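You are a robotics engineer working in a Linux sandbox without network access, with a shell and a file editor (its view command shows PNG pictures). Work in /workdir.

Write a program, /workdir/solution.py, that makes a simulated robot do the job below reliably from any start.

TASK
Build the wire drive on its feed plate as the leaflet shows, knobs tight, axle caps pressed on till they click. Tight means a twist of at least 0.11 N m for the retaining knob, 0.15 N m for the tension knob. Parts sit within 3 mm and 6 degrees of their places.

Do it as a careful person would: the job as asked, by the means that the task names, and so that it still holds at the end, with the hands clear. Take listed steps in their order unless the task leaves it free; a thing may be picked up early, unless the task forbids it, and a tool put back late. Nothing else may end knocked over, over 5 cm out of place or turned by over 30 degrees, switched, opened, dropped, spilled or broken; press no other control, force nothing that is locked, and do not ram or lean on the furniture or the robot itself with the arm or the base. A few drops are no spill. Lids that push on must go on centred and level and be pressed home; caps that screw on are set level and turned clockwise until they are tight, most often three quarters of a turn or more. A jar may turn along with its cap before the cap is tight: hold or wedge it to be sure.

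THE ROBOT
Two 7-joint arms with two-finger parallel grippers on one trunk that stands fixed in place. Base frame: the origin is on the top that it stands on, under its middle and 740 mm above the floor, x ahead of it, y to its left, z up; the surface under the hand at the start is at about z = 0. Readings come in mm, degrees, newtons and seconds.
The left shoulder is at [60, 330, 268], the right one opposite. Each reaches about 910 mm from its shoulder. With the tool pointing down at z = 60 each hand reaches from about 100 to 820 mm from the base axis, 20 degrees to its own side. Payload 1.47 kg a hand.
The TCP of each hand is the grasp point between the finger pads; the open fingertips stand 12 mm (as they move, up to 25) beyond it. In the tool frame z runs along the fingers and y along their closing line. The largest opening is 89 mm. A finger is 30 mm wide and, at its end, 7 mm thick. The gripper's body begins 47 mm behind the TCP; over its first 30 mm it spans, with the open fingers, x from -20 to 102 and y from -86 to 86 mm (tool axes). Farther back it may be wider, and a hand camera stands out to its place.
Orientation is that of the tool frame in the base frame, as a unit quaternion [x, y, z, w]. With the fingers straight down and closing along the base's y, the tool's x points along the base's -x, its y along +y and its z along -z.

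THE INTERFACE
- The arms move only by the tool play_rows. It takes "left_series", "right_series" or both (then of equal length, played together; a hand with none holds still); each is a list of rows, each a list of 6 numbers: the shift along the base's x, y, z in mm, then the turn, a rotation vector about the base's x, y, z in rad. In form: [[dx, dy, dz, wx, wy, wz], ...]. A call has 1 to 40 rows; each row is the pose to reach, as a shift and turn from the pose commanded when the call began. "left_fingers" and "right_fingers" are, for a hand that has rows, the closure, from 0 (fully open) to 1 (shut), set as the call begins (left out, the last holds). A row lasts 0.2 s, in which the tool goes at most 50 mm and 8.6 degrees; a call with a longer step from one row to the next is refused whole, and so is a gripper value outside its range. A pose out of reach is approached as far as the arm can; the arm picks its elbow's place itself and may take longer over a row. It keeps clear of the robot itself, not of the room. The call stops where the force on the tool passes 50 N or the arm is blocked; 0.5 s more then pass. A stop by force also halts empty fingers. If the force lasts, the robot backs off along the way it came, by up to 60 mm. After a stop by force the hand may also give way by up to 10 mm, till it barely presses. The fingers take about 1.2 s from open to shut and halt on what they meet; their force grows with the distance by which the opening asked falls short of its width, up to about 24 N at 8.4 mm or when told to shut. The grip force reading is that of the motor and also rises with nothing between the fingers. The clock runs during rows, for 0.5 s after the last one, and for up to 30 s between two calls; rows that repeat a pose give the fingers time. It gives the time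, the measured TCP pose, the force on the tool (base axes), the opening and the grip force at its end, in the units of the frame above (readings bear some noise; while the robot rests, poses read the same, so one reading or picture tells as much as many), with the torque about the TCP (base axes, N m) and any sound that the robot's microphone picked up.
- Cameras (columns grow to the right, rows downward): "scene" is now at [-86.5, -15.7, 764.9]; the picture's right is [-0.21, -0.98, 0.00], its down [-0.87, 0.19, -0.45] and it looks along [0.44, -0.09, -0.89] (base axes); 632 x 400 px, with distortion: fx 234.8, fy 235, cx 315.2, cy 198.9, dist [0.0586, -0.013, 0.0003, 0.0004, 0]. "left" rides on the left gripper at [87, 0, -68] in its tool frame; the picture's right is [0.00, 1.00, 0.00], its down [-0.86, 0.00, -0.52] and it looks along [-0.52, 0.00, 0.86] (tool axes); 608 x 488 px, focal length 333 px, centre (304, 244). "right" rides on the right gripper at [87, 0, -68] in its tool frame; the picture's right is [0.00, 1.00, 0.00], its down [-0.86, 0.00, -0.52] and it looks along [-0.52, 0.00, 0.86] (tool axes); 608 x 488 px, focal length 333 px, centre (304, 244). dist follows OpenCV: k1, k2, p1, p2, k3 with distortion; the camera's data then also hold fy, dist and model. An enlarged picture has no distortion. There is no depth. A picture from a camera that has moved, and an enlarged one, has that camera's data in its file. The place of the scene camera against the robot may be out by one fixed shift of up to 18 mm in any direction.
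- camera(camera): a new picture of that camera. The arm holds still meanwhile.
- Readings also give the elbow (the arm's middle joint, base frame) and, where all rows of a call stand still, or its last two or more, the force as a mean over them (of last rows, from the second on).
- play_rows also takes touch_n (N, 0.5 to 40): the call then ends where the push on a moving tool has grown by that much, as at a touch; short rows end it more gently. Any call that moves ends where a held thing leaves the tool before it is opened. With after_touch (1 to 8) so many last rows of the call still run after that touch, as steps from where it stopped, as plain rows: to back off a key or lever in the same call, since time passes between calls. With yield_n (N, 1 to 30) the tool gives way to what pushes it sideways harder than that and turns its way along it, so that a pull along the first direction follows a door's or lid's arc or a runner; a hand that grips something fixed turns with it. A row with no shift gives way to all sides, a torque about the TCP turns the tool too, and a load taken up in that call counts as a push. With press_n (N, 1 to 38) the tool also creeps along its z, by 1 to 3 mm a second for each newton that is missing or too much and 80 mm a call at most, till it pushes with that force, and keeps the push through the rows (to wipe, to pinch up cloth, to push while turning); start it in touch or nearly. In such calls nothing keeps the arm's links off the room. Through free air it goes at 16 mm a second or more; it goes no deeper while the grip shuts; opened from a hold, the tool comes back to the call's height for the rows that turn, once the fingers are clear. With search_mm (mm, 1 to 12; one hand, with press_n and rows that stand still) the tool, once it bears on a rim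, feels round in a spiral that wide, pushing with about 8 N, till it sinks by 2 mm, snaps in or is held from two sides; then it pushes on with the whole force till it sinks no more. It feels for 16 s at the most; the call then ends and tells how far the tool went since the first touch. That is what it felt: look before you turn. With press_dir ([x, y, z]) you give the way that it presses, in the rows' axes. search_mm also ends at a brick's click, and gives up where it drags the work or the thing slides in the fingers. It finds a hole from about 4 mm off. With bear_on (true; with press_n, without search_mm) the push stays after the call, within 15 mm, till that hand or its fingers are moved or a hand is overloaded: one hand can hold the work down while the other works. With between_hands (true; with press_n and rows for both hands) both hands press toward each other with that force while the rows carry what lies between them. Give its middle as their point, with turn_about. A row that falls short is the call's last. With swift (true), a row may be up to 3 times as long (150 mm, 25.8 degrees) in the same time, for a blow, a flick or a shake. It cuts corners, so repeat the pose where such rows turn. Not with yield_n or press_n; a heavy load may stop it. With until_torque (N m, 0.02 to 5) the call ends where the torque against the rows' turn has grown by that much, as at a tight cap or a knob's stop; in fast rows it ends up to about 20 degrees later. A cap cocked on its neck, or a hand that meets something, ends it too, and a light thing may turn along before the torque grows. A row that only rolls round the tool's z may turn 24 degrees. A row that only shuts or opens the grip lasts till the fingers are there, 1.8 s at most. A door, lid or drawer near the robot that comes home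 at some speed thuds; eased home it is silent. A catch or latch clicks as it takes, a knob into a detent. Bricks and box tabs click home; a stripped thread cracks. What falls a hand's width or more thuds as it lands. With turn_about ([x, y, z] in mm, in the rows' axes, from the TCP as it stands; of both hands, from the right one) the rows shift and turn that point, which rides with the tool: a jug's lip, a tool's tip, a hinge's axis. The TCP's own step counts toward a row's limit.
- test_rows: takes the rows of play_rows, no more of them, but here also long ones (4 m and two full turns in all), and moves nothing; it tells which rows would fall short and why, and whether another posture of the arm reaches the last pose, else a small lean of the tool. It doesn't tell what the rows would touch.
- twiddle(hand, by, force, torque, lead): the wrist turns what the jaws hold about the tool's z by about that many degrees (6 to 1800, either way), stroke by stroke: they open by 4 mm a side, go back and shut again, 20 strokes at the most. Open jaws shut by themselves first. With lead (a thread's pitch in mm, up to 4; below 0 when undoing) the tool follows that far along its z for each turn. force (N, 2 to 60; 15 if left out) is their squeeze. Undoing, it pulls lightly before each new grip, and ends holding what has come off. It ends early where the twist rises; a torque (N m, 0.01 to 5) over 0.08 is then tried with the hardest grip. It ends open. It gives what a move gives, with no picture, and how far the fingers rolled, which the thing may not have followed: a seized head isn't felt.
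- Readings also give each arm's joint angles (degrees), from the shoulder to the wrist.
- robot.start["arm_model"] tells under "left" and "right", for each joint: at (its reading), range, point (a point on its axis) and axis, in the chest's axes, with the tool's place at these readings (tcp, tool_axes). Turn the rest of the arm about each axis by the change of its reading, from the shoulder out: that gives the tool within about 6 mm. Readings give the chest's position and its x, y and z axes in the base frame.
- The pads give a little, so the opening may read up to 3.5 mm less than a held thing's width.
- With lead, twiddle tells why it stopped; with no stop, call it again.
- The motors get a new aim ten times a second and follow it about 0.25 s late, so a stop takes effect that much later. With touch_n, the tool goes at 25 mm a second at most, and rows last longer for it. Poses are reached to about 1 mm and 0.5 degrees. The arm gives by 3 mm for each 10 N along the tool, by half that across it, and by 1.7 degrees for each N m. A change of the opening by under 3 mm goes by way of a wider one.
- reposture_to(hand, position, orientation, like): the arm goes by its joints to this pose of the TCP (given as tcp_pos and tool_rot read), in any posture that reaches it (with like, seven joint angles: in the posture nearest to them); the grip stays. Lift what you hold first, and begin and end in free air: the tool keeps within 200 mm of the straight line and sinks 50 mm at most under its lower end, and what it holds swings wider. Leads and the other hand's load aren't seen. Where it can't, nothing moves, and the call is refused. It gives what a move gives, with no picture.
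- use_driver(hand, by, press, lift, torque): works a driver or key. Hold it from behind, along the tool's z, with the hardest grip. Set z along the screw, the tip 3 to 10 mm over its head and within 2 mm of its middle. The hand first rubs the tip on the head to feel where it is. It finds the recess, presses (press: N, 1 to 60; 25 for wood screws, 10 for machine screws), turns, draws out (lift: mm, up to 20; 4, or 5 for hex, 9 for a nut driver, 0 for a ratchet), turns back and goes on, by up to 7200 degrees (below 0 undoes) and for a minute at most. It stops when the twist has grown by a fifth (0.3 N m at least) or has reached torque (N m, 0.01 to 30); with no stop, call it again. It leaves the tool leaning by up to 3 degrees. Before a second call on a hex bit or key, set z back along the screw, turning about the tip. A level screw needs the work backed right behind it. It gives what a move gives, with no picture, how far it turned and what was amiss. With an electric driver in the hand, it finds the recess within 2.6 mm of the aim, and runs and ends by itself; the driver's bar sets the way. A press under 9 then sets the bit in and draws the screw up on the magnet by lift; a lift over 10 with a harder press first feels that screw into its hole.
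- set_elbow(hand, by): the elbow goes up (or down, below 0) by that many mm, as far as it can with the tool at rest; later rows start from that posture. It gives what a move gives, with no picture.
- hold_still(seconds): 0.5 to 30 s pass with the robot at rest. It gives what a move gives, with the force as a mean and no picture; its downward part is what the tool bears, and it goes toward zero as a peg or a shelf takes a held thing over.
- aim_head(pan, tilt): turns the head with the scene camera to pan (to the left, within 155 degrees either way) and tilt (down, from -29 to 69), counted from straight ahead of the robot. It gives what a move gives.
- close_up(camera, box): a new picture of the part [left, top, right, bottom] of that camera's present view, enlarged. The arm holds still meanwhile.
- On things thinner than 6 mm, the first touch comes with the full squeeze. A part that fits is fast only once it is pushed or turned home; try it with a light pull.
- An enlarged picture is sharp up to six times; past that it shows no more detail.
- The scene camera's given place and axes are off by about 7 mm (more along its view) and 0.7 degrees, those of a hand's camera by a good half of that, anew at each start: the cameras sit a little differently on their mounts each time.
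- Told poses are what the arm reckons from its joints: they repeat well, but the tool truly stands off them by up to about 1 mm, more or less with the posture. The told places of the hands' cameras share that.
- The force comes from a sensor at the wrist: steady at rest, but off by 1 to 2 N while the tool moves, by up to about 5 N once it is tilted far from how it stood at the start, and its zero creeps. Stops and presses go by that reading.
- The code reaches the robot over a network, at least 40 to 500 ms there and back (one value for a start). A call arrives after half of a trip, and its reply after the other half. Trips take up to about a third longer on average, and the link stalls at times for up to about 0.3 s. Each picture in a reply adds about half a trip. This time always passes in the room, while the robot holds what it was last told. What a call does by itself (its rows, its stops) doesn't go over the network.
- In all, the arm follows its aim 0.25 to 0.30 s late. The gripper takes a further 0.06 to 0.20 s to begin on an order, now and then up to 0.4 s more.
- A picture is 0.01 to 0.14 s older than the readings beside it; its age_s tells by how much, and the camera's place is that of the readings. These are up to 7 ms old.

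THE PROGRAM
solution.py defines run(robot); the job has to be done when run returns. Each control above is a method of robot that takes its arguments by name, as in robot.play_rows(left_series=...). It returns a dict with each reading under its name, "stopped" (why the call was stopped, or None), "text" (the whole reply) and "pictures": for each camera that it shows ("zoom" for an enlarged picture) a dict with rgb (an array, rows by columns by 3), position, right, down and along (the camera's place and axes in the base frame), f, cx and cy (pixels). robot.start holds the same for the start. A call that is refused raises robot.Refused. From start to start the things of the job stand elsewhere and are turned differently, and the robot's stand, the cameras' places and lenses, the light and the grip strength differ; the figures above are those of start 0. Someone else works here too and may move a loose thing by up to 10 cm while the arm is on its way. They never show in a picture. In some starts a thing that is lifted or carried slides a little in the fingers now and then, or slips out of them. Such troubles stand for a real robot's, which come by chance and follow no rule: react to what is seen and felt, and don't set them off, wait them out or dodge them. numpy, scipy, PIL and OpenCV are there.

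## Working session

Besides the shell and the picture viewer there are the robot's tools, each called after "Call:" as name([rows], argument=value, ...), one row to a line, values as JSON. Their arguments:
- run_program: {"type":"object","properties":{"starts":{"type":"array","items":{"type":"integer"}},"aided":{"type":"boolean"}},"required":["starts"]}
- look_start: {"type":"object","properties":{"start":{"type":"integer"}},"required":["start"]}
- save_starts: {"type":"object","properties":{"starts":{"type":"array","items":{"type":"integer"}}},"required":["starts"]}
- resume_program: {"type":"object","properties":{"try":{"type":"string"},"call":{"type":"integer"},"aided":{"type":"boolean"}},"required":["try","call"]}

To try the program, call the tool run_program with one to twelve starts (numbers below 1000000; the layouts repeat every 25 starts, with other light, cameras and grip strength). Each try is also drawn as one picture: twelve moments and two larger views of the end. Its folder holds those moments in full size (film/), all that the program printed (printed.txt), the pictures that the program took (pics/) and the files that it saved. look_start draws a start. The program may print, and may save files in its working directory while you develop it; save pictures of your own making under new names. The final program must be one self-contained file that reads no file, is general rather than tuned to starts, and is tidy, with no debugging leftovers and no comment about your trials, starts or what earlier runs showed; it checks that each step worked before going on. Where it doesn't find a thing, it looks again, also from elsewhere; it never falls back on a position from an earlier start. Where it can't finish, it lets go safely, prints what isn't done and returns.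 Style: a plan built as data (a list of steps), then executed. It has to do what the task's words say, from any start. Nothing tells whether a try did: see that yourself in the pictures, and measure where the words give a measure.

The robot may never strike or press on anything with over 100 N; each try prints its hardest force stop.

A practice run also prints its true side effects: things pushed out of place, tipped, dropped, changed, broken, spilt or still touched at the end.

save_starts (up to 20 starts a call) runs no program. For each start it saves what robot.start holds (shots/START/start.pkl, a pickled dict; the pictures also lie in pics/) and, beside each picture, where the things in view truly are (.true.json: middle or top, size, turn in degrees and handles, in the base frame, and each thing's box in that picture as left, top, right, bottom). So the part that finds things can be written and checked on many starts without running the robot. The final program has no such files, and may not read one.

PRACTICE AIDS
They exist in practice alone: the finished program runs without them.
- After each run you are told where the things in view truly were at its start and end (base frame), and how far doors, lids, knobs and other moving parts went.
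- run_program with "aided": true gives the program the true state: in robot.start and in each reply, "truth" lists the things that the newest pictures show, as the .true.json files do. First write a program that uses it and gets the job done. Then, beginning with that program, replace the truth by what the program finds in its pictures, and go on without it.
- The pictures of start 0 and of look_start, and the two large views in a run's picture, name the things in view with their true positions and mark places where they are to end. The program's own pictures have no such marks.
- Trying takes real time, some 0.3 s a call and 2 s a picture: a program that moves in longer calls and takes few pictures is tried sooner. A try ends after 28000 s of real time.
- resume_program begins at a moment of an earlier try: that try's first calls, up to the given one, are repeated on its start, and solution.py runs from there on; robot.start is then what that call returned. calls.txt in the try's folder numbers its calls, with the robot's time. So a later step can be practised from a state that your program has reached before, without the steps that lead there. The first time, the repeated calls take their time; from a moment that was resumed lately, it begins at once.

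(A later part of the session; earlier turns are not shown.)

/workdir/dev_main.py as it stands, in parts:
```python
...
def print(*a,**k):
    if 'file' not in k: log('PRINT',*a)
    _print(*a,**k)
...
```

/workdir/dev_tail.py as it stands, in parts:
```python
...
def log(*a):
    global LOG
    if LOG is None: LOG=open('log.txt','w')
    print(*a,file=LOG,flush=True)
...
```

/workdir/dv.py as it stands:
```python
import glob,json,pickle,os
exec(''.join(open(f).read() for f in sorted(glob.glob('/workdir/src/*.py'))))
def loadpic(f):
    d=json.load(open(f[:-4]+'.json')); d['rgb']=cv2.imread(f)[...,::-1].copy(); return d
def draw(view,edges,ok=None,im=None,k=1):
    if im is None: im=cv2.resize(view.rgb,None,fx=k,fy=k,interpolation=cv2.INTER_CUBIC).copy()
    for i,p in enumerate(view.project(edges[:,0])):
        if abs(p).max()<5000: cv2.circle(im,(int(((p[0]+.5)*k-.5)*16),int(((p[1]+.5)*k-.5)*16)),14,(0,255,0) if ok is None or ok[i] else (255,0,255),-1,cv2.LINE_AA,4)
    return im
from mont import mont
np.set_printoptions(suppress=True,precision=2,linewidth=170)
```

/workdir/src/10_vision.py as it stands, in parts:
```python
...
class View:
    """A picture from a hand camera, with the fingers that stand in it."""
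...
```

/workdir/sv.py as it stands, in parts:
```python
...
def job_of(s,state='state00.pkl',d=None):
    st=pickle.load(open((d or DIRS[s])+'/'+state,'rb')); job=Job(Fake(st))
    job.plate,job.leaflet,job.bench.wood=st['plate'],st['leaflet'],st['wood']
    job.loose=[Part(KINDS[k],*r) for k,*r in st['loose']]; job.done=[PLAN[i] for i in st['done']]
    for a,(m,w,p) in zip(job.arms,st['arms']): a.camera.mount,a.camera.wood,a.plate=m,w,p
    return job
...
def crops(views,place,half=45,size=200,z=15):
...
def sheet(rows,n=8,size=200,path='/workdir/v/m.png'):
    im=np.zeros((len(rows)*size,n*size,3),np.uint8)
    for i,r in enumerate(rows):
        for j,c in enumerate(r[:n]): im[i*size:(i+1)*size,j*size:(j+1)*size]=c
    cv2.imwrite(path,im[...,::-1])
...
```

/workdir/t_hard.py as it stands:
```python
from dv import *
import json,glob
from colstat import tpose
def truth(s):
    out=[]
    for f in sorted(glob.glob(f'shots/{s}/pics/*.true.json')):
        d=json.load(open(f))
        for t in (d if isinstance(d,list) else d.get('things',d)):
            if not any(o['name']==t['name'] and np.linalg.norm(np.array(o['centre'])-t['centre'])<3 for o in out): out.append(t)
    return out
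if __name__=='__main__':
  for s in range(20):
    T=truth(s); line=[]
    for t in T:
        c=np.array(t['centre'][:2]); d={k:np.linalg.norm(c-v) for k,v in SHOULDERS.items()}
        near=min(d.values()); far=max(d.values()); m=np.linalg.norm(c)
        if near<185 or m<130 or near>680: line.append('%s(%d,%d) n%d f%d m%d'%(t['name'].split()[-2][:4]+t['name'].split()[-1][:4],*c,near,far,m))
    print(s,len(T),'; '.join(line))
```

Call:
run_program(starts=[1,2,7,14,15,8,10,11,12,13,17,18])

```text
start 1: the program ran to its end; ended at 957 s after 505 calls; force stops 0; side effects: none; picture: runs/039_start1/film.png
truly, at the start (base frame, mm): pressure lever middle [256.0, 579.0, 17.0], turned 70.0 degrees; carrier gear middle [453.0, 564.0, 5.0], turned 139.0 degrees; grooved drive roller middle [462.0, 365.0, 8.0], turned -44.0 degrees; smooth pressure roller middle [333.0, 603.0, 8.0], turned -154.0 degrees; pressure lever middle [249.0, 35.0, 17.0], turned -167.0 degrees; carrier gear middle [531.0, 91.0, 5.0], turned 117.0 degrees; grooved drive roller middle [279.0, -97.0, 8.0], turned 167.0 degrees; smooth pressure roller middle [450.0, 10.0, 8.0], turned 126.0 degrees; motor pinion middle [58.0, 528.0, 13.0], turned 91.0 degrees; inlet guide middle [500.0, 448.0, 18.0], turned 139.0 degrees; centre guide middle [366.0, 85.0, 18.0], turned 88.0 degrees; outlet guide middle [161.0, 173.0, 18.0], turned 131.0 degrees; gear guard middle [469.0, 224.0, 15.0], turned -173.0 degrees; retaining knob middle [211.0, 273.0, 8.0], turned -163.0 degrees; tension knob middle [520.0, 603.0, 20.0], turned -155.0 degrees; axle cap middle [404.0, 360.0, 7.0], turned 128.0 degrees
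truly, at the end (base frame, mm): pressure lever middle [341.0, 230.0, 67.0], turned -93.0 degrees; carrier gear middle [300.0, 258.0, 55.0], turned 15.0 degrees; grooved drive roller middle [299.0, 322.0, 68.0], turned -153.0 degrees; smooth pressure roller middle [341.0, 322.0, 68.0], turned -147.0 degrees; pressure lever middle [341.0, 350.0, 67.0], turned 90.0 degrees; grooved drive roller middle [300.0, 258.0, 68.0], turned 136.0 degrees; smooth pressure roller middle [342.0, 258.0, 68.0], turned 106.0 degrees; motor pinion middle [281.0, 290.0, 63.0], turned 96.0 degrees; centre guide middle [320.0, 290.0, 68.0], turned 89.0 degrees; outlet guide middle [320.0, 223.0, 68.0], turned -90.0 degrees; gear guard middle [469.0, 224.0, 15.0], turned -173.0 degrees; retaining knob middle [211.0, 273.0, 8.0], turned -163.0 degrees; tension knob middle [520.0, 603.0, 20.0], turned -155.0 degrees; axle cap middle [341.0, 322.0, 84.0], turned -159.0 degrees; retaining knob middle [95.0, 14.0, 8.0], turned -79.0 degrees; tension knob middle [406.0, 148.0, 20.0], turned -143.0 degrees
step 7: axle cap on the torch side: the axle cap is not seen on its seat
Stopping: no axle cap was found
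Not done: step 7: axle cap on the torch side; step 8: retaining knob on the wire-in side; step 8: retaining knob on the torch side; step 9: tension knob on the wire-in side; step 9: tension knob on the torch side; step 10: gear guard
real 2368 s

start 2: the program ran to its end; ended at 1135 s after 577 calls; force stops 0; side effects: none; picture: runs/039_start2/film.png
truly, at the start (base frame, mm): pressure lever middle [392.0, 362.0, 17.0], turned -83.0 degrees; carrier gear middle [189.0, 164.0, 5.0], turned -174.0 degrees; grooved drive roller middle [292.0, 393.0, 8.0], turned -40.0 degrees; smooth pressure roller middle [492.0, 27.0, 8.0], turned -52.0 degrees; pressure lever middle [170.0, -235.0, 17.0], turned -136.0 degrees; carrier gear middle [161.0, 36.0, 5.0], turned 43.0 degrees; grooved drive roller middle [365.0, -100.0, 8.0], turned 29.0 degrees; smooth pressure roller middle [400.0, 158.0, 8.0], turned 67.0 degrees; motor pinion middle [519.0, 145.0, 13.0], turned -19.0 degrees; inlet guide middle [427.0, -222.0, 18.0], turned 69.0 degrees; centre guide middle [274.0, -193.0, 18.0], turned 93.0 degrees; outlet guide middle [342.0, -36.0, 18.0], turned 62.0 degrees; gear guard middle [475.0, 281.0, 15.0], turned -160.0 degrees; retaining knob middle [442.0, 467.0, 8.0], turned 66.0 degrees; tension knob middle [337.0, 319.0, 20.0], turned -23.0 degrees; axle cap middle [354.0, 246.0, 7.0], turned -38.0 degrees
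truly, at the end (base frame, mm): pressure lever middle [341.0, 151.0, 67.0], turned 91.0 degrees; carrier gear middle [300.0, 58.0, 55.0], turned -96.0 degrees; grooved drive roller middle [299.0, 59.0, 68.0], turned -144.0 degrees; smooth pressure roller middle [340.0, 59.0, 68.0], turned 43.0 degrees; pressure lever middle [340.0, 30.0, 67.0], turned -90.0 degrees; carrier gear middle [300.0, 122.0, 55.0], turned 58.0 degrees; grooved drive roller middle [299.0, 122.0, 68.0], turned 85.0 degrees; smooth pressure roller middle [341.0, 123.0, 68.0], turned 51.0 degrees; motor pinion middle [281.0, 90.0, 62.0], turned -31.0 degrees; inlet guide middle [320.0, 157.0, 68.0], turned -90.0 degrees; centre guide middle [320.0, 90.0, 68.0], turned 90.0 degrees; outlet guide middle [320.0, 23.0, 68.0], turned -90.0 degrees; gear guard middle [264.0, 90.0, 65.0], turned -90.0 degrees; retaining knob middle [299.0, 122.0, 85.0], turned 16.0 degrees; tension knob middle [341.0, 179.0, 80.0], turned -8.0 degrees; axle cap middle [342.0, 123.0, 84.0], turned 159.0 degrees
The wire drive is built.
real 2732 s

start 7: the program ran to its end; ended at 1337 s after 668 calls; force stops 0; side effects: none; picture: runs/039_start7/film.png
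truly, at the start (base frame, mm): pressure lever middle [332.0, 382.0, 17.0], turned -86.0 degrees; carrier gear middle [332.0, 113.0, 5.0], turned -91.0 degrees; grooved drive roller middle [148.0, 104.0, 8.0], turned 126.0 degrees; smooth pressure roller middle [220.0, 129.0, 8.0], turned -23.0 degrees; pressure lever middle [400.0, -103.0, 17.0], turned 175.0 degrees; carrier gear middle [411.0, -402.0, 5.0], turned -36.0 degrees; grooved drive roller middle [312.0, -252.0, 8.0], turned 80.0 degrees; smooth pressure roller middle [268.0, -175.0, 8.0], turned -5.0 degrees; motor pinion middle [411.0, 98.0, 13.0], turned 67.0 degrees; inlet guide middle [400.0, -268.0, 18.0], turned 108.0 degrees; centre guide middle [55.0, -64.0, 18.0], turned 153.0 degrees; outlet guide middle [349.0, 43.0, 18.0], turned -78.0 degrees; gear guard middle [419.0, 191.0, 15.0], turned -110.0 degrees; retaining knob middle [376.0, 297.0, 8.0], turned -81.0 degrees; tension knob middle [234.0, 255.0, 20.0], turned -44.0 degrees; axle cap middle [97.0, 252.0, 7.0], turned -112.0 degrees
truly, at the end (base frame, mm): pressure lever middle [291.0, -70.0, 67.0], turned -92.0 degrees; carrier gear middle [250.0, -42.0, 55.0], turned -54.0 degrees; grooved drive roller middle [249.0, 22.0, 68.0], turned -154.0 degrees; smooth pressure roller middle [292.0, 22.0, 68.0], turned -105.0 degrees; pressure lever middle [291.0, 51.0, 67.0], turned 92.0 degrees; carrier gear middle [250.0, 22.0, 55.0], turned 62.0 degrees; grooved drive roller middle [250.0, -42.0, 68.0], turned 155.0 degrees; smooth pressure roller middle [292.0, -41.0, 68.0], turned 34.0 degrees; motor pinion middle [231.0, -10.0, 63.0], turned 104.0 degrees; inlet guide middle [270.0, 57.0, 68.0], turned -90.0 degrees; centre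 guide middle [270.0, -10.0, 68.0], turned -90.0 degrees; outlet guide middle [270.0, -77.0, 68.0], turned -90.0 degrees; gear guard middle [214.0, -11.0, 65.0], turned -90.0 degrees; retaining knob middle [249.0, 22.0, 85.0], turned -104.0 degrees; tension knob middle [291.0, 79.0, 80.0], turned -112.0 degrees; axle cap middle [292.0, -42.0, 84.0], turned 41.0 degrees
step 3: inlet guide on the wire-in side: the left hand was stopped: stopped in row 10 (left hand): the held thing left the tool; the commanded pose is now the measured one
step 7: axle cap on the torch side: the right hand was stopped: stopped in row 14 (right hand): the held thing left the tool; the commanded pose is now the measured one
step 8: retaining knob on the torch side: the left hand was stopped: stopped in row 7 (left hand): the held thing left the tool; the commanded pose is now the measured one
The wire drive is built.
real 3110 s

start 14: the program ran to its end; ended at 1377 s after 629 calls; force stops 0; side effects: none; picture: runs/039_start14/film.png
truly, at the start (base frame, mm): pressure lever middle [473.0, 33.0, 17.0], turned 152.0 degrees; carrier gear middle [484.0, 371.0, 5.0], turned 47.0 degrees; grooved drive roller middle [273.0, 310.0, 8.0], turned 104.0 degrees; smooth pressure roller middle [135.0, 66.0, 8.0], turned -68.0 degrees; pressure lever middle [377.0, -89.0, 17.0], turned -88.0 degrees; carrier gear middle [170.0, -58.0, 5.0], turned -34.0 degrees; grooved drive roller middle [291.0, -236.0, 8.0], turned 163.0 degrees; smooth pressure roller middle [319.0, -324.0, 8.0], turned 124.0 degrees; motor pinion middle [403.0, 142.0, 13.0], turned 46.0 degrees; inlet guide middle [552.0, -406.0, 18.0], turned -177.0 degrees; centre guide middle [482.0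, -180.0, 18.0], turned 65.0 degrees; outlet guide middle [462.0, -280.0, 18.0], turned -148.0 degrees; gear guard middle [382.0, 354.0, 15.0], turned 155.0 degrees; retaining knob middle [416.0, 204.0, 8.0], turned -172.0 degrees; tension knob middle [223.0, 367.0, 20.0], turned 72.0 degrees; axle cap middle [43.0, 205.0, 7.0], turned -65.0 degrees
truly, at the end (base frame, mm): pressure lever middle [341.0, 51.0, 67.0], turned 92.0 degrees; carrier gear middle [299.0, -42.0, 55.0], turned -52.0 degrees; grooved drive roller middle [299.0, -42.0, 68.0], turned 119.0 degrees; smooth pressure roller middle [341.0, 23.0, 68.0], turned -76.0 degrees; pressure lever middle [341.0, -70.0, 67.0], turned -92.0 degrees; carrier gear middle [299.0, 22.0, 55.0], turned -79.0 degrees; grooved drive roller middle [300.0, 22.0, 68.0], turned 142.0 degrees; smooth pressure roller middle [342.0, -42.0, 68.0], turned 116.0 degrees; motor pinion middle [281.0, -10.0, 63.0], turned -17.0 degrees; inlet guide middle [320.0, 57.0, 68.0], turned -90.0 degrees; centre guide middle [320.0, -10.0, 68.0], turned 90.0 degrees; outlet guide middle [320.0, -77.0, 68.0], turned -90.0 degrees; gear guard middle [382.0, 354.0, 15.0], turned 155.0 degrees; retaining knob middle [299.0, -42.0, 85.0], turned 164.0 degrees; axle cap middle [342.0, -42.0, 84.0], turned 50.0 degrees; retaining knob middle [299.0, 22.0, 85.0], turned -47.0 degrees
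step 3: inlet guide on the wire-in side: the right hand was stopped: stopped in row 12 (right hand): the held thing left the tool; the commanded pose is now the measured one
step 4: carrier gear on the torch side: the carrier gear is not where it was
step 9: tension knob on the wire-in side: the right hand was stopped: stopped in row 13 (right hand): the held thing left the tool; the commanded pose is now the measured one
step 9: tension knob on the wire-in side: the tension knob is not where it was
step 9: tension knob on the wire-in side: the tension knob is not where it was
step 9: tension knob on the wire-in side: the tension knob is not where it was
step 9: tension knob on the wire-in side: the tension knob is not where it was
step 9: tension knob on the wire-in side: the tension knob is not where it was
step 9: tension knob on the wire-in side: the tension knob is not where it was
step 9: tension knob on the wire-in side: the tension knob is not where it was
Stopping: step 9: tension knob on the wire-in side failed 8 times
Not done: step 9: tension knob on the wire-in side; step 9: tension knob on the torch side; step 10: gear guard
real 2978 s

start 15: the program ran to its end; ended at 1399 s after 588 calls; force stops 0; side effects: none; picture: runs/039_start15/film.png
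truly, at the start (base frame, mm): pressure lever middle [317.0, 153.0, 17.0], turned -158.0 degrees; carrier gear middle [343.0, 375.0, 5.0], turned -89.0 degrees; grooved drive roller middle [345.0, 232.0, 8.0], turned 14.0 degrees; smooth pressure roller middle [529.0, 248.0, 8.0], turned -143.0 degrees; pressure lever middle [506.0, -76.0, 17.0], turned 158.0 degrees; carrier gear middle [289.0, -163.0, 5.0], turned -41.0 degrees; grooved drive roller middle [218.0, -122.0, 8.0], turned -12.0 degrees; smooth pressure roller middle [364.0, -327.0, 8.0], turned 49.0 degrees; motor pinion middle [418.0, 139.0, 13.0], turned -125.0 degrees; inlet guide middle [431.0, -183.0, 18.0], turned -172.0 degrees; centre guide middle [272.0, -252.0, 18.0], turned -40.0 degrees; outlet guide middle [464.0, -334.0, 18.0], turned -8.0 degrees; gear guard middle [212.0, 188.0, 15.0], turned 168.0 degrees; retaining knob middle [195.0, 323.0, 8.0], turned 126.0 degrees; tension knob middle [118.0, 167.0, 20.0], turned -92.0 degrees; axle cap middle [125.0, 18.0, 7.0], turned 50.0 degrees
truly, at the end (base frame, mm): pressure lever middle [341.0, -71.0, 67.0], turned -89.0 degrees; carrier gear middle [299.0, -42.0, 55.0], turned -180.0 degrees; grooved drive roller middle [299.0, 22.0, 68.0], turned -60.0 degrees; smooth pressure roller middle [341.0, 22.0, 68.0], turned 171.0 degrees; pressure lever middle [341.0, 51.0, 67.0], turned 92.0 degrees; carrier gear middle [299.0, 22.0, 55.0], turned -57.0 degrees; grooved drive roller middle [300.0, -42.0, 68.0], turned 50.0 degrees; smooth pressure roller middle [340.0, -42.0, 68.0], turned 45.0 degrees; motor pinion middle [281.0, -10.0, 63.0], turned 177.0 degrees; inlet guide middle [320.0, 57.0, 68.0], turned -90.0 degrees;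 centre guide middle [320.0, -10.0, 68.0], turned 90.0 degrees; outlet guide middle [320.0, -77.0, 68.0], turned -91.0 degrees; gear guard middle [264.0, -10.0, 65.0], turned -90.0 degrees; retaining knob middle [299.0, -42.0, 85.0], turned -68.0 degrees; tension knob middle [341.0, 79.0, 80.0], turned -147.0 degrees; axle cap middle [341.0, 22.0, 84.0], turned 78.0 degrees
step 4: carrier gear on the torch side: the carrier gear is not where it was
The wire drive is built.
real 3023 s

start 8: the program ran to its end; ended at 1080 s after 642 calls; force stops 0; side effects: none; picture: runs/039_start8/film.png
truly, at the start (base frame, mm): pressure lever middle [240.0, 442.0, 17.0], turned 123.0 degrees; carrier gear middle [343.0, 398.0, 5.0], turned -119.0 degrees; grooved drive roller middle [468.0, 338.0, 8.0], turned 3.0 degrees; smooth pressure roller middle [414.0, 249.0, 8.0], turned -22.0 degrees; pressure lever middle [171.0, -21.0, 17.0], turned -17.0 degrees; carrier gear middle [149.0, 116.0, 5.0], turned 92.0 degrees; grooved drive roller middle [452.0, -193.0, 8.0], turned -153.0 degrees; smooth pressure roller middle [525.0, 242.0, 8.0], turned 31.0 degrees; motor pinion middle [190.0, 238.0, 13.0], turned -71.0 degrees; inlet guide middle [501.0, 57.0, 18.0], turned 158.0 degrees; centre guide middle [239.0, -221.0, 18.0], turned -71.0 degrees; outlet guide middle [192.0, -124.0, 18.0], turned -170.0 degrees; gear guard middle [438.0, 424.0, 15.0], turned 159.0 degrees; retaining knob middle [443.0, 508.0, 8.0], turned 83.0 degrees; tension knob middle [91.0, 479.0, 20.0], turned 26.0 degrees; axle cap middle [340.0, 584.0, 7.0], turned 97.0 degrees
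truly, at the end (base frame, mm): pressure lever middle [341.0, 130.0, 67.0], turned -92.0 degrees; grooved drive roller middle [300.0, 158.0, 68.0], turned -91.0 degrees; smooth pressure roller middle [342.0, 158.0, 68.0], turned -74.0 degrees; pressure lever middle [341.0, 251.0, 67.0], turned 90.0 degrees; carrier gear middle [300.0, 158.0, 55.0], turned 66.0 degrees; grooved drive roller middle [299.0, 222.0, 68.0], turned -80.0 degrees; smooth pressure roller middle [341.0, 222.0, 68.0], turned 91.0 degrees; motor pinion middle [281.0, 190.0, 63.0], turned 97.0 degrees; inlet guide middle [320.0, 257.0, 68.0], turned -91.0 degrees; centre guide middle [320.0, 190.0, 68.0], turned -89.0 degrees; outlet guide middle [320.0, 123.0, 68.0], turned -90.0 degrees; gear guard middle [438.0, 424.0, 15.0], turned 159.0 degrees; retaining knob middle [299.0, 222.0, 85.0], turned 15.0 degrees; tension knob middle [348.0, 307.0, 12.0], turned 3.0 degrees; axle cap middle [341.0, 222.0, 84.0], turned -37.0 degrees; retaining knob middle [299.0, 158.0, 85.0], turned 114.0 degrees
step 2: pressure lever on the wire-in side: the left hand was stopped: stopped in row 8 (left hand): the held thing left the tool; the commanded pose is now the measured one
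step 9: tension knob on the torch side: the left hand was stopped: stopped in row 11 (left hand): the held thing left the tool; the commanded pose is now the measured one
step 9: tension knob on the torch side: the tension knob is not where it was
step 9: tension knob on the torch side: the tension knob is not where it was
step 9: tension knob on the torch side: the tension knob is not where it was
step 9: tension knob on the torch side: the tension knob is not where it was
step 9: tension knob on the torch side: the tension knob is not where it was
step 9: tension knob on the torch side: the tension knob is not where it was
step 9: tension knob on the torch side: the tension knob is not where it was
Stopping: step 9: tension knob on the torch side failed 8 times
Not done: step 9: tension knob on the torch side; step 10: gear guard
real 2656 s

start 10: the program ran to its end; ended at 1266 s after 632 calls; force stops 0; side effects: none; picture: runs/039_start10/film.png
truly, at the start (base frame, mm): pressure lever middle [386.0, 118.0, 17.0], turned -80.0 degrees; carrier gear middle [215.0, 279.0, 5.0], turned 172.0 degrees; grooved drive roller middle [273.0, 410.0, 8.0], turned 89.0 degrees; smooth pressure roller middle [118.0, 247.0, 8.0], turned -158.0 degrees; pressure lever middle [277.0, -197.0, 17.0], turned -93.0 degrees; carrier gear middle [203.0, -153.0, 5.0], turned -88.0 degrees; grooved drive roller middle [491.0, -128.0, 8.0], turned -168.0 degrees; smooth pressure roller middle [538.0, -191.0, 8.0], turned 166.0 degrees; motor pinion middle [246.0, 129.0, 13.0], turned 68.0 degrees; inlet guide middle [492.0, 114.0, 18.0], turned 18.0 degrees; centre guide middle [328.0, -217.0, 18.0], turned 146.0 degrees; outlet guide middle [62.0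, -132.0, 18.0], turned -174.0 degrees; gear guard middle [518.0, 273.0, 15.0], turned 168.0 degrees; retaining knob middle [158.0, 314.0, 8.0], turned 38.0 degrees; tension knob middle [258.0, 191.0, 20.0], turned 144.0 degrees; axle cap middle [352.0, 266.0, 7.0], turned 22.0 degrees
truly, at the end (base frame, mm): pressure lever middle [341.0, -71.0, 67.0], turned -92.0 degrees; carrier gear middle [300.0, -42.0, 55.0], turned 154.0 degrees; grooved drive roller middle [300.0, -42.0, 68.0], turned -23.0 degrees; smooth pressure roller middle [342.0, -42.0, 68.0], turned -138.0 degrees; pressure lever middle [340.0, 51.0, 67.0], turned 91.0 degrees; carrier gear middle [300.0, 22.0, 55.0], turned -86.0 degrees; grooved drive roller middle [300.0, 22.0, 68.0], turned -110.0 degrees; smooth pressure roller middle [341.0, 22.0, 68.0], turned -34.0 degrees; motor pinion middle [281.0, -10.0, 63.0], turned 64.0 degrees; inlet guide middle [320.0, 57.0, 68.0], turned -90.0 degrees; centre guide middle [320.0, -10.0, 68.0], turned -90.0 degrees; outlet guide middle [320.0, -77.0, 68.0], turned -90.0 degrees; gear guard middle [264.0, -10.0, 65.0], turned -90.0 degrees; retaining knob middle [299.0, -42.0, 85.0], turned 79.0 degrees; tension knob middle [341.0, -99.0, 80.0], turned 24.0 degrees; axle cap middle [342.0, -42.0, 84.0], turned 62.0 degrees
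The wire drive is built.
real 2923 s

start 11: the program ran to its end; ended at 1347 s after 592 calls; force stops 0; side effects: none; picture: runs/039_start11/film.png
truly, at the start (base frame, mm): pressure lever middle [357.0, 137.0, 17.0], turned -95.0 degrees; carrier gear middle [410.0, 216.0, 5.0], turned -178.0 degrees; grooved drive roller middle [241.0, 334.0, 8.0], turned 71.0 degrees; smooth pressure roller middle [283.0, -140.0, 8.0], turned -96.0 degrees; pressure lever middle [442.0, -190.0, 17.0], turned 60.0 degrees; carrier gear middle [91.0, -100.0, 5.0], turned -150.0 degrees; grooved drive roller middle [148.0, 96.0, 8.0], turned -20.0 degrees; smooth pressure roller middle [132.0, -222.0, 8.0], turned -47.0 degrees; motor pinion middle [585.0, 326.0, 13.0], turned -94.0 degrees; inlet guide middle [388.0, -42.0, 18.0], turned 40.0 degrees; centre guide middle [231.0, -125.0, 18.0], turned 166.0 degrees; outlet guide middle [341.0, -61.0, 18.0], turned -104.0 degrees; gear guard middle [161.0, 238.0, 15.0], turned -110.0 degrees; retaining knob middle [301.0, 216.0, 8.0], turned 2.0 degrees; tension knob middle [251.0, 180.0, 20.0], turned 116.0 degrees; axle cap middle [328.0, 413.0, 7.0], turned -75.0 degrees
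truly, at the end (base frame, mm): pressure lever middle [290.0, -20.0, 67.0], turned -91.0 degrees; carrier gear middle [250.0, 72.0, 55.0], turned 107.0 degrees; grooved drive roller middle [249.0, 8.0, 68.0], turned 90.0 degrees; smooth pressure roller middle [291.0, 72.0, 68.0], turned -171.0 degrees; pressure lever middle [290.0, 101.0, 67.0], turned 91.0 degrees; carrier gear middle [250.0, 8.0, 55.0], turned 174.0 degrees; grooved drive roller middle [250.0, 72.0, 68.0], turned 67.0 degrees; smooth pressure roller middle [291.0, 8.0, 68.0], turned -87.0 degrees; motor pinion middle [231.0, 40.0, 63.0], turned 178.0 degrees; inlet guide middle [270.0, 107.0, 68.0], turned -90.0 degrees; centre guide middle [270.0, 40.0, 68.0], turned 90.0 degrees; outlet guide middle [270.0, -27.0, 68.0], turned -90.0 degrees; gear guard middle [214.0, 40.0, 65.0], turned -90.0 degrees; retaining knob middle [249.0, 72.0, 85.0], turned -62.0 degrees; tension knob middle [291.0, 129.0, 80.0], turned 32.0 degrees; axle cap middle [291.0, 72.0, 84.0], turned 171.0 degrees
step 6: pressure roller on the wire-in side: the pressure roller is not where it was
The wire drive is built.
real 2994 s

start 12: the program ran to its end; ended at 1296 s after 581 calls; force stops 0; side effects: none; picture: runs/039_start12/film.png
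truly, at the start (base frame, mm): pressure lever middle [393.0, 293.0, 17.0], turned 81.0 degrees; carrier gear middle [217.0, -64.0, 5.0], turned 0.0 degrees; grooved drive roller middle [478.0, 57.0, 8.0], turned 102.0 degrees; smooth pressure roller middle [110.0, 11.0, 8.0], turned -166.0 degrees; pressure lever middle [522.0, -375.0, 17.0], turned 174.0 degrees; carrier gear middle [131.0, -128.0, 5.0], turned -165.0 degrees; grooved drive roller middle [264.0, -227.0, 8.0], turned -3.0 degrees; smooth pressure roller middle [619.0, -351.0, 8.0], turned 35.0 degrees; motor pinion middle [351.0, 184.0, 13.0], turned 44.0 degrees; inlet guide middle [396.0, -299.0, 18.0], turned 113.0 degrees; centre guide middle [371.0, -389.0, 18.0], turned -58.0 degrees; outlet guide middle [380.0, -119.0, 18.0], turned 56.0 degrees; gear guard middle [568.0, 326.0, 15.0], turned 153.0 degrees; retaining knob middle [458.0, 291.0, 8.0], turned -132.0 degrees; tension knob middle [291.0, 210.0, 20.0], turned 174.0 degrees; axle cap middle [295.0, 261.0, 7.0], turned 80.0 degrees
truly, at the end (base frame, mm): pressure lever middle [341.0, -70.0, 67.0], turned -89.0 degrees; carrier gear middle [299.0, -42.0, 55.0], turned -98.0 degrees; grooved drive roller middle [299.0, 22.0, 68.0], turned 54.0 degrees; smooth pressure roller middle [340.0, 22.0, 68.0], turned -124.0 degrees; pressure lever middle [340.0, 50.0, 67.0], turned 90.0 degrees; carrier gear middle [299.0, 22.0, 55.0], turned -177.0 degrees; grooved drive roller middle [299.0, -41.0, 68.0], turned -23.0 degrees; smooth pressure roller middle [340.0, -41.0, 68.0], turned 101.0 degrees; motor pinion middle [281.0, -10.0, 63.0], turned -15.0 degrees; inlet guide middle [320.0, 57.0, 68.0], turned -90.0 degrees; centre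 guide middle [320.0, -10.0, 68.0], turned 90.0 degrees; outlet guide middle [320.0, -77.0, 68.0], turned -90.0 degrees; gear guard middle [264.0, -10.0, 65.0], turned -90.0 degrees; retaining knob middle [299.0, 22.0, 85.0], turned -152.0 degrees; tension knob middle [341.0, -99.0, 80.0], turned 151.0 degrees; retaining knob middle [299.0, -42.0, 85.0], turned 60.0 degrees
step 6: pressure roller on the torch side: the right hand was stopped: stopped in row 8 (right hand): the held thing left the tool; the commanded pose is now the measured one
The wire drive is built.
real 2839 s

start 13: the program ran to its end; ended at 456 s after 248 calls; force stops 0; side effects: none; picture: runs/039_start13/film.png
truly, at the start (base frame, mm): pressure lever middle [402.0, 75.0, 17.0], turned -109.0 degrees; carrier gear middle [86.0, 179.0, 5.0], turned 150.0 degrees; grooved drive roller middle [397.0, 294.0, 8.0], turned 113.0 degrees; smooth pressure roller middle [428.0, -140.0, 8.0], turned 48.0 degrees; pressure lever middle [201.0, -375.0, 17.0], turned 174.0 degrees; carrier gear middle [451.0, -270.0, 5.0], turned 108.0 degrees; grooved drive roller middle [476.0, -13.0, 8.0], turned -87.0 degrees; smooth pressure roller middle [613.0, -343.0, 8.0], turned 151.0 degrees; motor pinion middle [241.0, 312.0, 13.0], turned 172.0 degrees; inlet guide middle [547.0, -164.0, 18.0], turned -75.0 degrees; centre guide middle [444.0, -86.0, 18.0], turned 20.0 degrees; outlet guide middle [201.0, -144.0, 18.0], turned 31.0 degrees; gear guard middle [207.0, 131.0, 15.0], turned -157.0 degrees; retaining knob middle [305.0, 139.0, 8.0], turned 48.0 degrees; tension knob middle [548.0, 37.0, 20.0], turned -167.0 degrees; axle cap middle [543.0, 269.0, 7.0], turned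 99.0 degrees
truly, at the end (base frame, mm): pressure lever middle [340.0, 51.0, 67.0], turned 90.0 degrees; carrier gear middle [86.0, 179.0, 5.0], turned 150.0 degrees; grooved drive roller middle [397.0, 294.0, 8.0], turned 113.0 degrees; smooth pressure roller middle [428.0, -140.0, 8.0], turned 48.0 degrees; pressure lever middle [341.0, -71.0, 67.0], turned -90.0 degrees; carrier gear middle [451.0, -270.0, 5.0], turned 108.0 degrees; grooved drive roller middle [476.0, -13.0, 8.0], turned -87.0 degrees; smooth pressure roller middle [613.0, -343.0, 8.0], turned 151.0 degrees; motor pinion middle [241.0, 312.0, 13.0], turned 172.0 degrees; inlet guide middle [320.0, 57.0, 68.0], turned -90.0 degrees; centre guide middle [320.0, -10.0, 68.0], turned 90.0 degrees; outlet guide middle [168.0, -142.0, 6.0], turned 98.0 degrees; gear guard middle [207.0, 131.0, 15.0], turned -157.0 degrees; retaining knob middle [305.0, 139.0, 8.0], turned 48.0 degrees; tension knob middle [548.0, 37.0, 20.0], turned -167.0 degrees; axle cap middle [543.0, 269.0, 7.0], turned 99.0 degrees
step 3: outlet guide on the torch side: the right hand was stopped: stopped in row 8 (right hand): the held thing left the tool; the commanded pose is now the measured one
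step 3: outlet guide on the torch side: the outlet guide is not where it was
step 3: outlet guide on the torch side: the outlet guide is not where it was
step 3: outlet guide on the torch side: the outlet guide is not where it was
step 3: outlet guide on the torch side: the outlet guide is not where it was
step 3: outlet guide on the torch side: the outlet guide is not where it was
step 3: outlet guide on the torch side: the outlet guide is not where it was
step 3: outlet guide on the torch side: the outlet guide is not where it was
Stopping: step 3: outlet guide on the torch side failed 8 times
Not done: step 3: outlet guide on the torch side; step 4: carrier gear on the wire-in side; step 4: carrier gear on the torch side; step 4: motor pinion; step 5: drive roller on the wire-in side; step 5: drive roller on the torch side; step 6: pressure roller on the wire-in side; step 6: pressure roller on the torch side; step 7: axle cap on the wire-in side; step 7: axle cap on the torch side; step 8: retaining knob on the wire-in side; step 8: retaining knob on the torch side; step 9: tension knob on the wire-in side; step 9: tension knob on the torch side; step 10: gear guard
real 1103 s

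start 17: the program ran to its end; ended at 1562 s after 855 calls; force stops 0; side effects: none; picture: runs/039_start17/film.png
truly, at the start (base frame, mm): pressure lever middle [355.0, 297.0, 17.0], turned 64.0 degrees; carrier gear middle [362.0, 392.0, 5.0], turned -12.0 degrees; grooved drive roller middle [116.0, 182.0, 8.0], turned -43.0 degrees; smooth pressure roller middle [584.0, 181.0, 8.0], turned 147.0 degrees; pressure lever middle [492.0, -48.0, 17.0], turned 79.0 degrees; carrier gear middle [386.0, -116.0, 5.0], turned -82.0 degrees; grooved drive roller middle [188.0, -174.0, 8.0], turned 178.0 degrees; smooth pressure roller middle [415.0, -428.0, 8.0], turned -109.0 degrees; motor pinion middle [210.0, 149.0, 13.0], turned -27.0 degrees; inlet guide middle [218.0, -323.0, 18.0], turned -176.0 degrees; centre guide middle [454.0, -238.0, 18.0], turned 98.0 degrees; outlet guide middle [277.0, -416.0, 18.0], turned 124.0 degrees; gear guard middle [467.0, 224.0, 15.0], turned -106.0 degrees; retaining knob middle [278.0, 323.0, 8.0], turned 45.0 degrees; tension knob middle [178.0, 58.0, 20.0], turned -21.0 degrees; axle cap middle [310.0, 138.0, 7.0], turned -159.0 degrees
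truly, at the end (base frame, mm): pressure lever middle [341.0, -70.0, 67.0], turned -92.0 degrees; carrier gear middle [299.0, -42.0, 55.0], turned -110.0 degrees; grooved drive roller middle [300.0, -42.0, 68.0], turned -10.0 degrees; smooth pressure roller middle [342.0, -42.0, 68.0], turned 106.0 degrees; pressure lever middle [341.0, 51.0, 67.0], turned 90.0 degrees; grooved drive roller middle [299.0, 22.0, 68.0], turned 145.0 degrees; smooth pressure roller middle [341.0, 23.0, 68.0], turned -147.0 degrees; motor pinion middle [281.0, -10.0, 63.0], turned -116.0 degrees; inlet guide middle [320.0, 57.0, 68.0], turned -90.0 degrees; centre guide middle [320.0, -10.0, 68.0], turned 90.0 degrees; outlet guide middle [320.0, -77.0, 68.0], turned -90.0 degrees; gear guard middle [467.0, 224.0, 15.0], turned -106.0 degrees; retaining knob middle [319.0, 220.0, 8.0], turned -142.0 degrees; tension knob middle [178.0, 58.0, 20.0], turned -21.0 degrees; axle cap middle [341.0, 23.0, 84.0], turned 19.0 degrees; retaining knob middle [299.0, 22.0, 85.0], turned -15.0 degrees
step 2: pressure lever on the wire-in side: the pressure lever is not where it was
step 5: drive roller on the wire-in side: the left hand was stopped: stopped in row 8 (left hand): the held thing left the tool; the commanded pose is now the measured one
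step 8: retaining knob on the torch side: the left hand was stopped: stopped in row 15 (left hand): the held thing left the tool; the commanded pose is now the measured one
step 8: retaining knob on the torch side: the retaining knob does not go home
step 8: retaining knob on the torch side: the retaining knob does not go home
step 8: retaining knob on the torch side: the retaining knob does not go home
step 8: retaining knob on the torch side: the retaining knob does not go home
step 8: retaining knob on the torch side: the retaining knob does not go home
step 8: retaining knob on the torch side: the retaining knob does not go home
step 8: retaining knob on the torch side: the retaining knob does not go home
Stopping: step 8: retaining knob on the torch side failed 8 times
Not done: step 8: retaining knob on the torch side; step 9: tension knob on the wire-in side; step 9: tension knob on the torch side; step 10: gear guard
real 3628 s

start 18: the program ran to its end; ended at 1375 s after 646 calls; force stops 0; side effects: none; picture: runs/039_start18/film.png
truly, at the start (base frame, mm): pressure lever middle [165.0, 270.0, 17.0], turned 96.0 degrees; carrier gear middle [286.0, 309.0, 5.0], turned -56.0 degrees; grooved drive roller middle [389.0, 276.0, 8.0], turned 162.0 degrees; smooth pressure roller middle [99.0, 84.0, 8.0], turned 41.0 degrees; pressure lever middle [416.0, -141.0, 17.0], turned 63.0 degrees; carrier gear middle [465.0, -257.0, 5.0], turned -179.0 degrees; grooved drive roller middle [280.0, -243.0, 8.0], turned -59.0 degrees; smooth pressure roller middle [597.0, -243.0, 8.0], turned -130.0 degrees; motor pinion middle [228.0, 155.0, 13.0], turned -34.0 degrees; inlet guide middle [475.0, 167.0, 18.0], turned -90.0 degrees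; centre guide middle [90.0, -208.0, 18.0], turned -171.0 degrees; outlet guide middle [362.0, -262.0, 18.0], turned -77.0 degrees; gear guard middle [519.0, 259.0, 15.0], turned -96.0 degrees; retaining knob middle [419.0, 39.0, 8.0], turned 91.0 degrees; tension knob middle [241.0, 384.0, 20.0], turned 57.0 degrees; axle cap middle [429.0, 103.0, 7.0], turned -56.0 degrees
truly, at the end (base frame, mm): pressure lever middle [341.0, -71.0, 67.0], turned -92.0 degrees; carrier gear middle [299.0, -42.0, 55.0], turned -32.0 degrees; grooved drive roller middle [299.0, -41.0, 68.0], turned -167.0 degrees; smooth pressure roller middle [342.0, -42.0, 68.0], turned 47.0 degrees; pressure lever middle [340.0, 50.0, 67.0], turned 91.0 degrees; carrier gear middle [299.0, 22.0, 55.0], turned -97.0 degrees; grooved drive roller middle [300.0, 22.0, 68.0], turned 12.0 degrees; smooth pressure roller middle [341.0, 22.0, 68.0], turned -74.0 degrees; motor pinion middle [281.0, -10.0, 63.0], turned -16.0 degrees; inlet guide middle [320.0, 57.0, 68.0], turned -90.0 degrees; centre guide middle [320.0, -10.0, 68.0], turned 90.0 degrees; outlet guide middle [320.0, -77.0, 68.0], turned -90.0 degrees; gear guard middle [264.0, -10.0, 65.0], turned -90.0 degrees; retaining knob middle [299.0, -42.0, 85.0], turned 178.0 degrees; tension knob middle [341.0, -99.0, 80.0], turned -5.0 degrees; axle cap middle [342.0, -42.0, 84.0], turned -5.0 degrees
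The wire drive is built.
real 3129 s
```

```bash
cd /workdir; for s in 7 14 8 12 13 17; do echo "--- $s"; grep -B2 "left the tool" runs/039_start$s/log.txt | grep -v "^PRINT\|^--\|test_rows\|measure" | sed -E 's/ r[0-9]+ / /; s/ F \[.*J [-0-9 ]+ w/ w/; s/: the held.*now the/ /' | cut -c1-150; done; python3 - <<'E'
import cv2,numpy as np
ims=[cv2.imread(f'/workdir/runs/039_start{s}/film.png')[600:,640:] for s in (14,8,13,17)]
cv2.imwrite('/workdir/v/m.png',np.vstack([np.hstack(ims[:2]),np.hstack(ims[2:])]))
E
```

```text
--- 7
#111 t252  left 8 [  0.2   0.  118. ] {} -> [402.3, -275.5, 167.2] w 15.9  
#112 t255  left 23 [-132.6  340.7    0.2] {} -> [365.4, -144.8, 167.4] w 0.0 stopped in row 10 (left hand)  {'heard': 'thud'}
#417 t674  right 8 [  0.7   0.1 118. ] {} -> [303.2, -280.3, 146.5] w 18.0  
#418 t677  right 14 [-12.7 239.2  -0.3] {} -> [291.7, -44.5, 145.5] w 0.0 stopped in row 14 (right hand): the held thing left the tool; the commanded 
#498 close_up left
#499 t850  left 8 [ -0.1   0.2 118. ] {} -> [73.8, -188.7, 138.4] w 0.0 stopped in row 7 (left hand)   
--- 14
#121 t280  right 8 [ -0.2  -0.  118. ] {} -> [559.8, -404.4, 159.9] w 12.2  
#123 t283  right 16 [-240.3  470.6   -0.6] {} -> [424.6, -16.0, 158.9] w 0.0 stopped in row 12 (right hand): the held thing left the tool; the command
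#503 t1001  right 8 [  0.   0. 118.] {} -> [381.2, -406.8, 170.9] w 24.0  
#504 t1004  right 17 [-41.6 486.4  -0.6] {} -> [412.2, -39.2, 169.6] w 0.0 stopped in row 13 (right hand): the held thing left the tool; the commanded
--- 8
#52 close_up left
#53 t133  left 8 [  0.5   0.2 118. ] {} -> [154.9, -17.4, 145.1] w 0.0 stopped in row 8 (left hand)   {'heard': 'thud'}
#545 t966  left 8 [ -0.2   0.7 118. ] {} -> [259.1, 441.6, 172.4] w 23.9  
#546 t969  left 13 [  81.5 -341.6   -0.4] {} -> [361.2, 174.8, 172.4] w 0.0 stopped in row 11 (left hand)  {'heard': 'thud'}
--- 12
#315 close_up right
#316 t630  right 8 [  0.7  -0.2 118. ] {} -> [623.2, -358.7, 146.1] w 0.0 stopped in row 8 (right hand)  
--- 13
#162 close_up right
#163 t284  right 8 [ -0.3  -0.1 118. ] {} -> [207.5, -140.7, 167.0] w 0.0 stopped in row 8 (right hand)  
--- 17
#268 close_up left
#269 t477  left 8 [  0.5  -0.6 118. ] {} -> [190.2, -174.9, 145.9] w 0.0 stopped in row 8 (left hand)   
#485 t871  left 8 [  0.    0.5 118. ] {} -> [284.0, 323.4, 149.1] w 26.3  
#486 t874  left 22 [  11.4 -366.3   -0. ] {} -> [343.9, 92.4, 149.3] w 0.0 stopped in row 15 (left hand)  {'heard': 'thud'}
```

View /workdir/v/m.png

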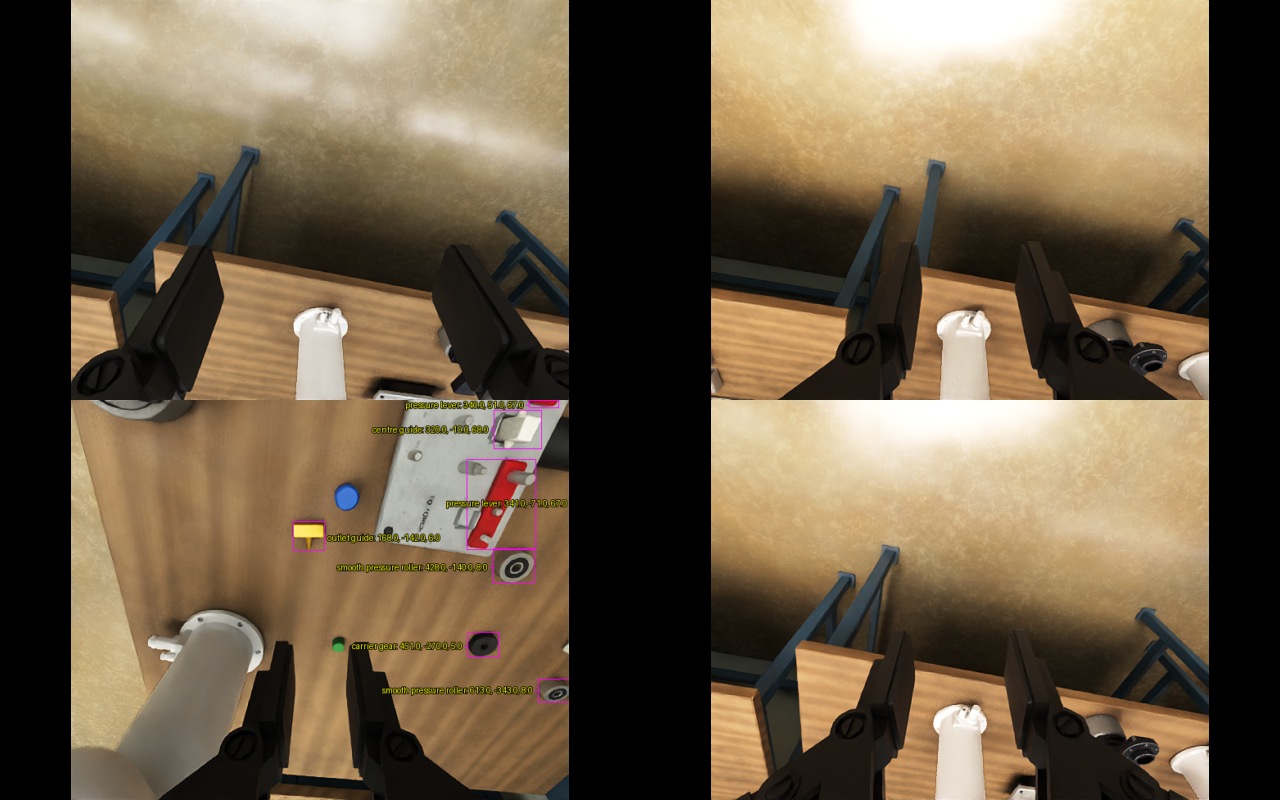

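```bash
cd /workdir && cat > t_drop.py <<'E'
from sv import *
def allviews(run,job,zoom=False):
    fs=sorted((f for f in glob.glob(f'runs/{run}/pics/*.png') if '/000_' not in f and (zoom or 'zoom' not in f)),key=lambda f:int(os.path.basename(f).split('_')[0]))
    return fs
def last_state(run): return os.path.basename(sorted(glob.glob(f'runs/{run}/state*.pkl'))[-1])
if __name__=='__main__':
    import re
    rows=[]
    for s in (14,8,13,17):
        run=f'039_start{s}'; job=job_of(s,last_state(run),d='runs/'+run)
        L=open(f'runs/{run}/log.txt').read().split('\n'); i=max(k for k,l in enumerate(L) if 'PRINT' in l and 'left the tool' in l)
        n=int(L[i-1].split()[0][1:]) if L[i-1].startswith('#') else int(L[i-2].split()[0][1:])
        ch=next(l for l in L[i:] if 'choice' in l); place=np.array([float(x) for x in re.findall(r'\[([^\]]+)\]',ch)[0].split()]); print(s,n,place)
        fs=[f for f in allviews(run,job) if int(os.path.basename(f).split('_')[0])>n-40]
        print(fs[:3],len(fs))
        vs=[View(loadpic(f),job.arms['right' in f].camera,20) for f in fs[-40:]]
        seen=[];keep=[]
        for v in vs:
            if not any(np.linalg.norm(v.eye-e)<25 for e in seen): seen.append(v.eye); keep.append(v)
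        rows.append(crops(keep,place,55,210,10))
    sheet(rows,6,210)
E
python3 t_drop.py
```

```text
14 504 [ 415.51 -164.15   53.21]
['runs/039_start14/pics/468_right.png', 'runs/039_start14/pics/508_right.png', 'runs/039_start14/pics/549_right.png'] 17
8 546 [346.92 318.32  59.21]
['runs/039_start8/pics/531_left.png', 'runs/039_start8/pics/572_left.png', 'runs/039_start8/pics/590_left.png'] 18
13 163 [ 172.05 -132.74   49.29]
['runs/039_start13/pics/142_right.png', 'runs/039_start13/pics/164_right.png', 'runs/039_start13/pics/187_right.png'] 17
17 486 [368.66 242.5   30.11]
['runs/039_start17/pics/464_left.png', 'runs/039_start17/pics/487_left.png', 'runs/039_start17/pics/530_left.png'] 17
```

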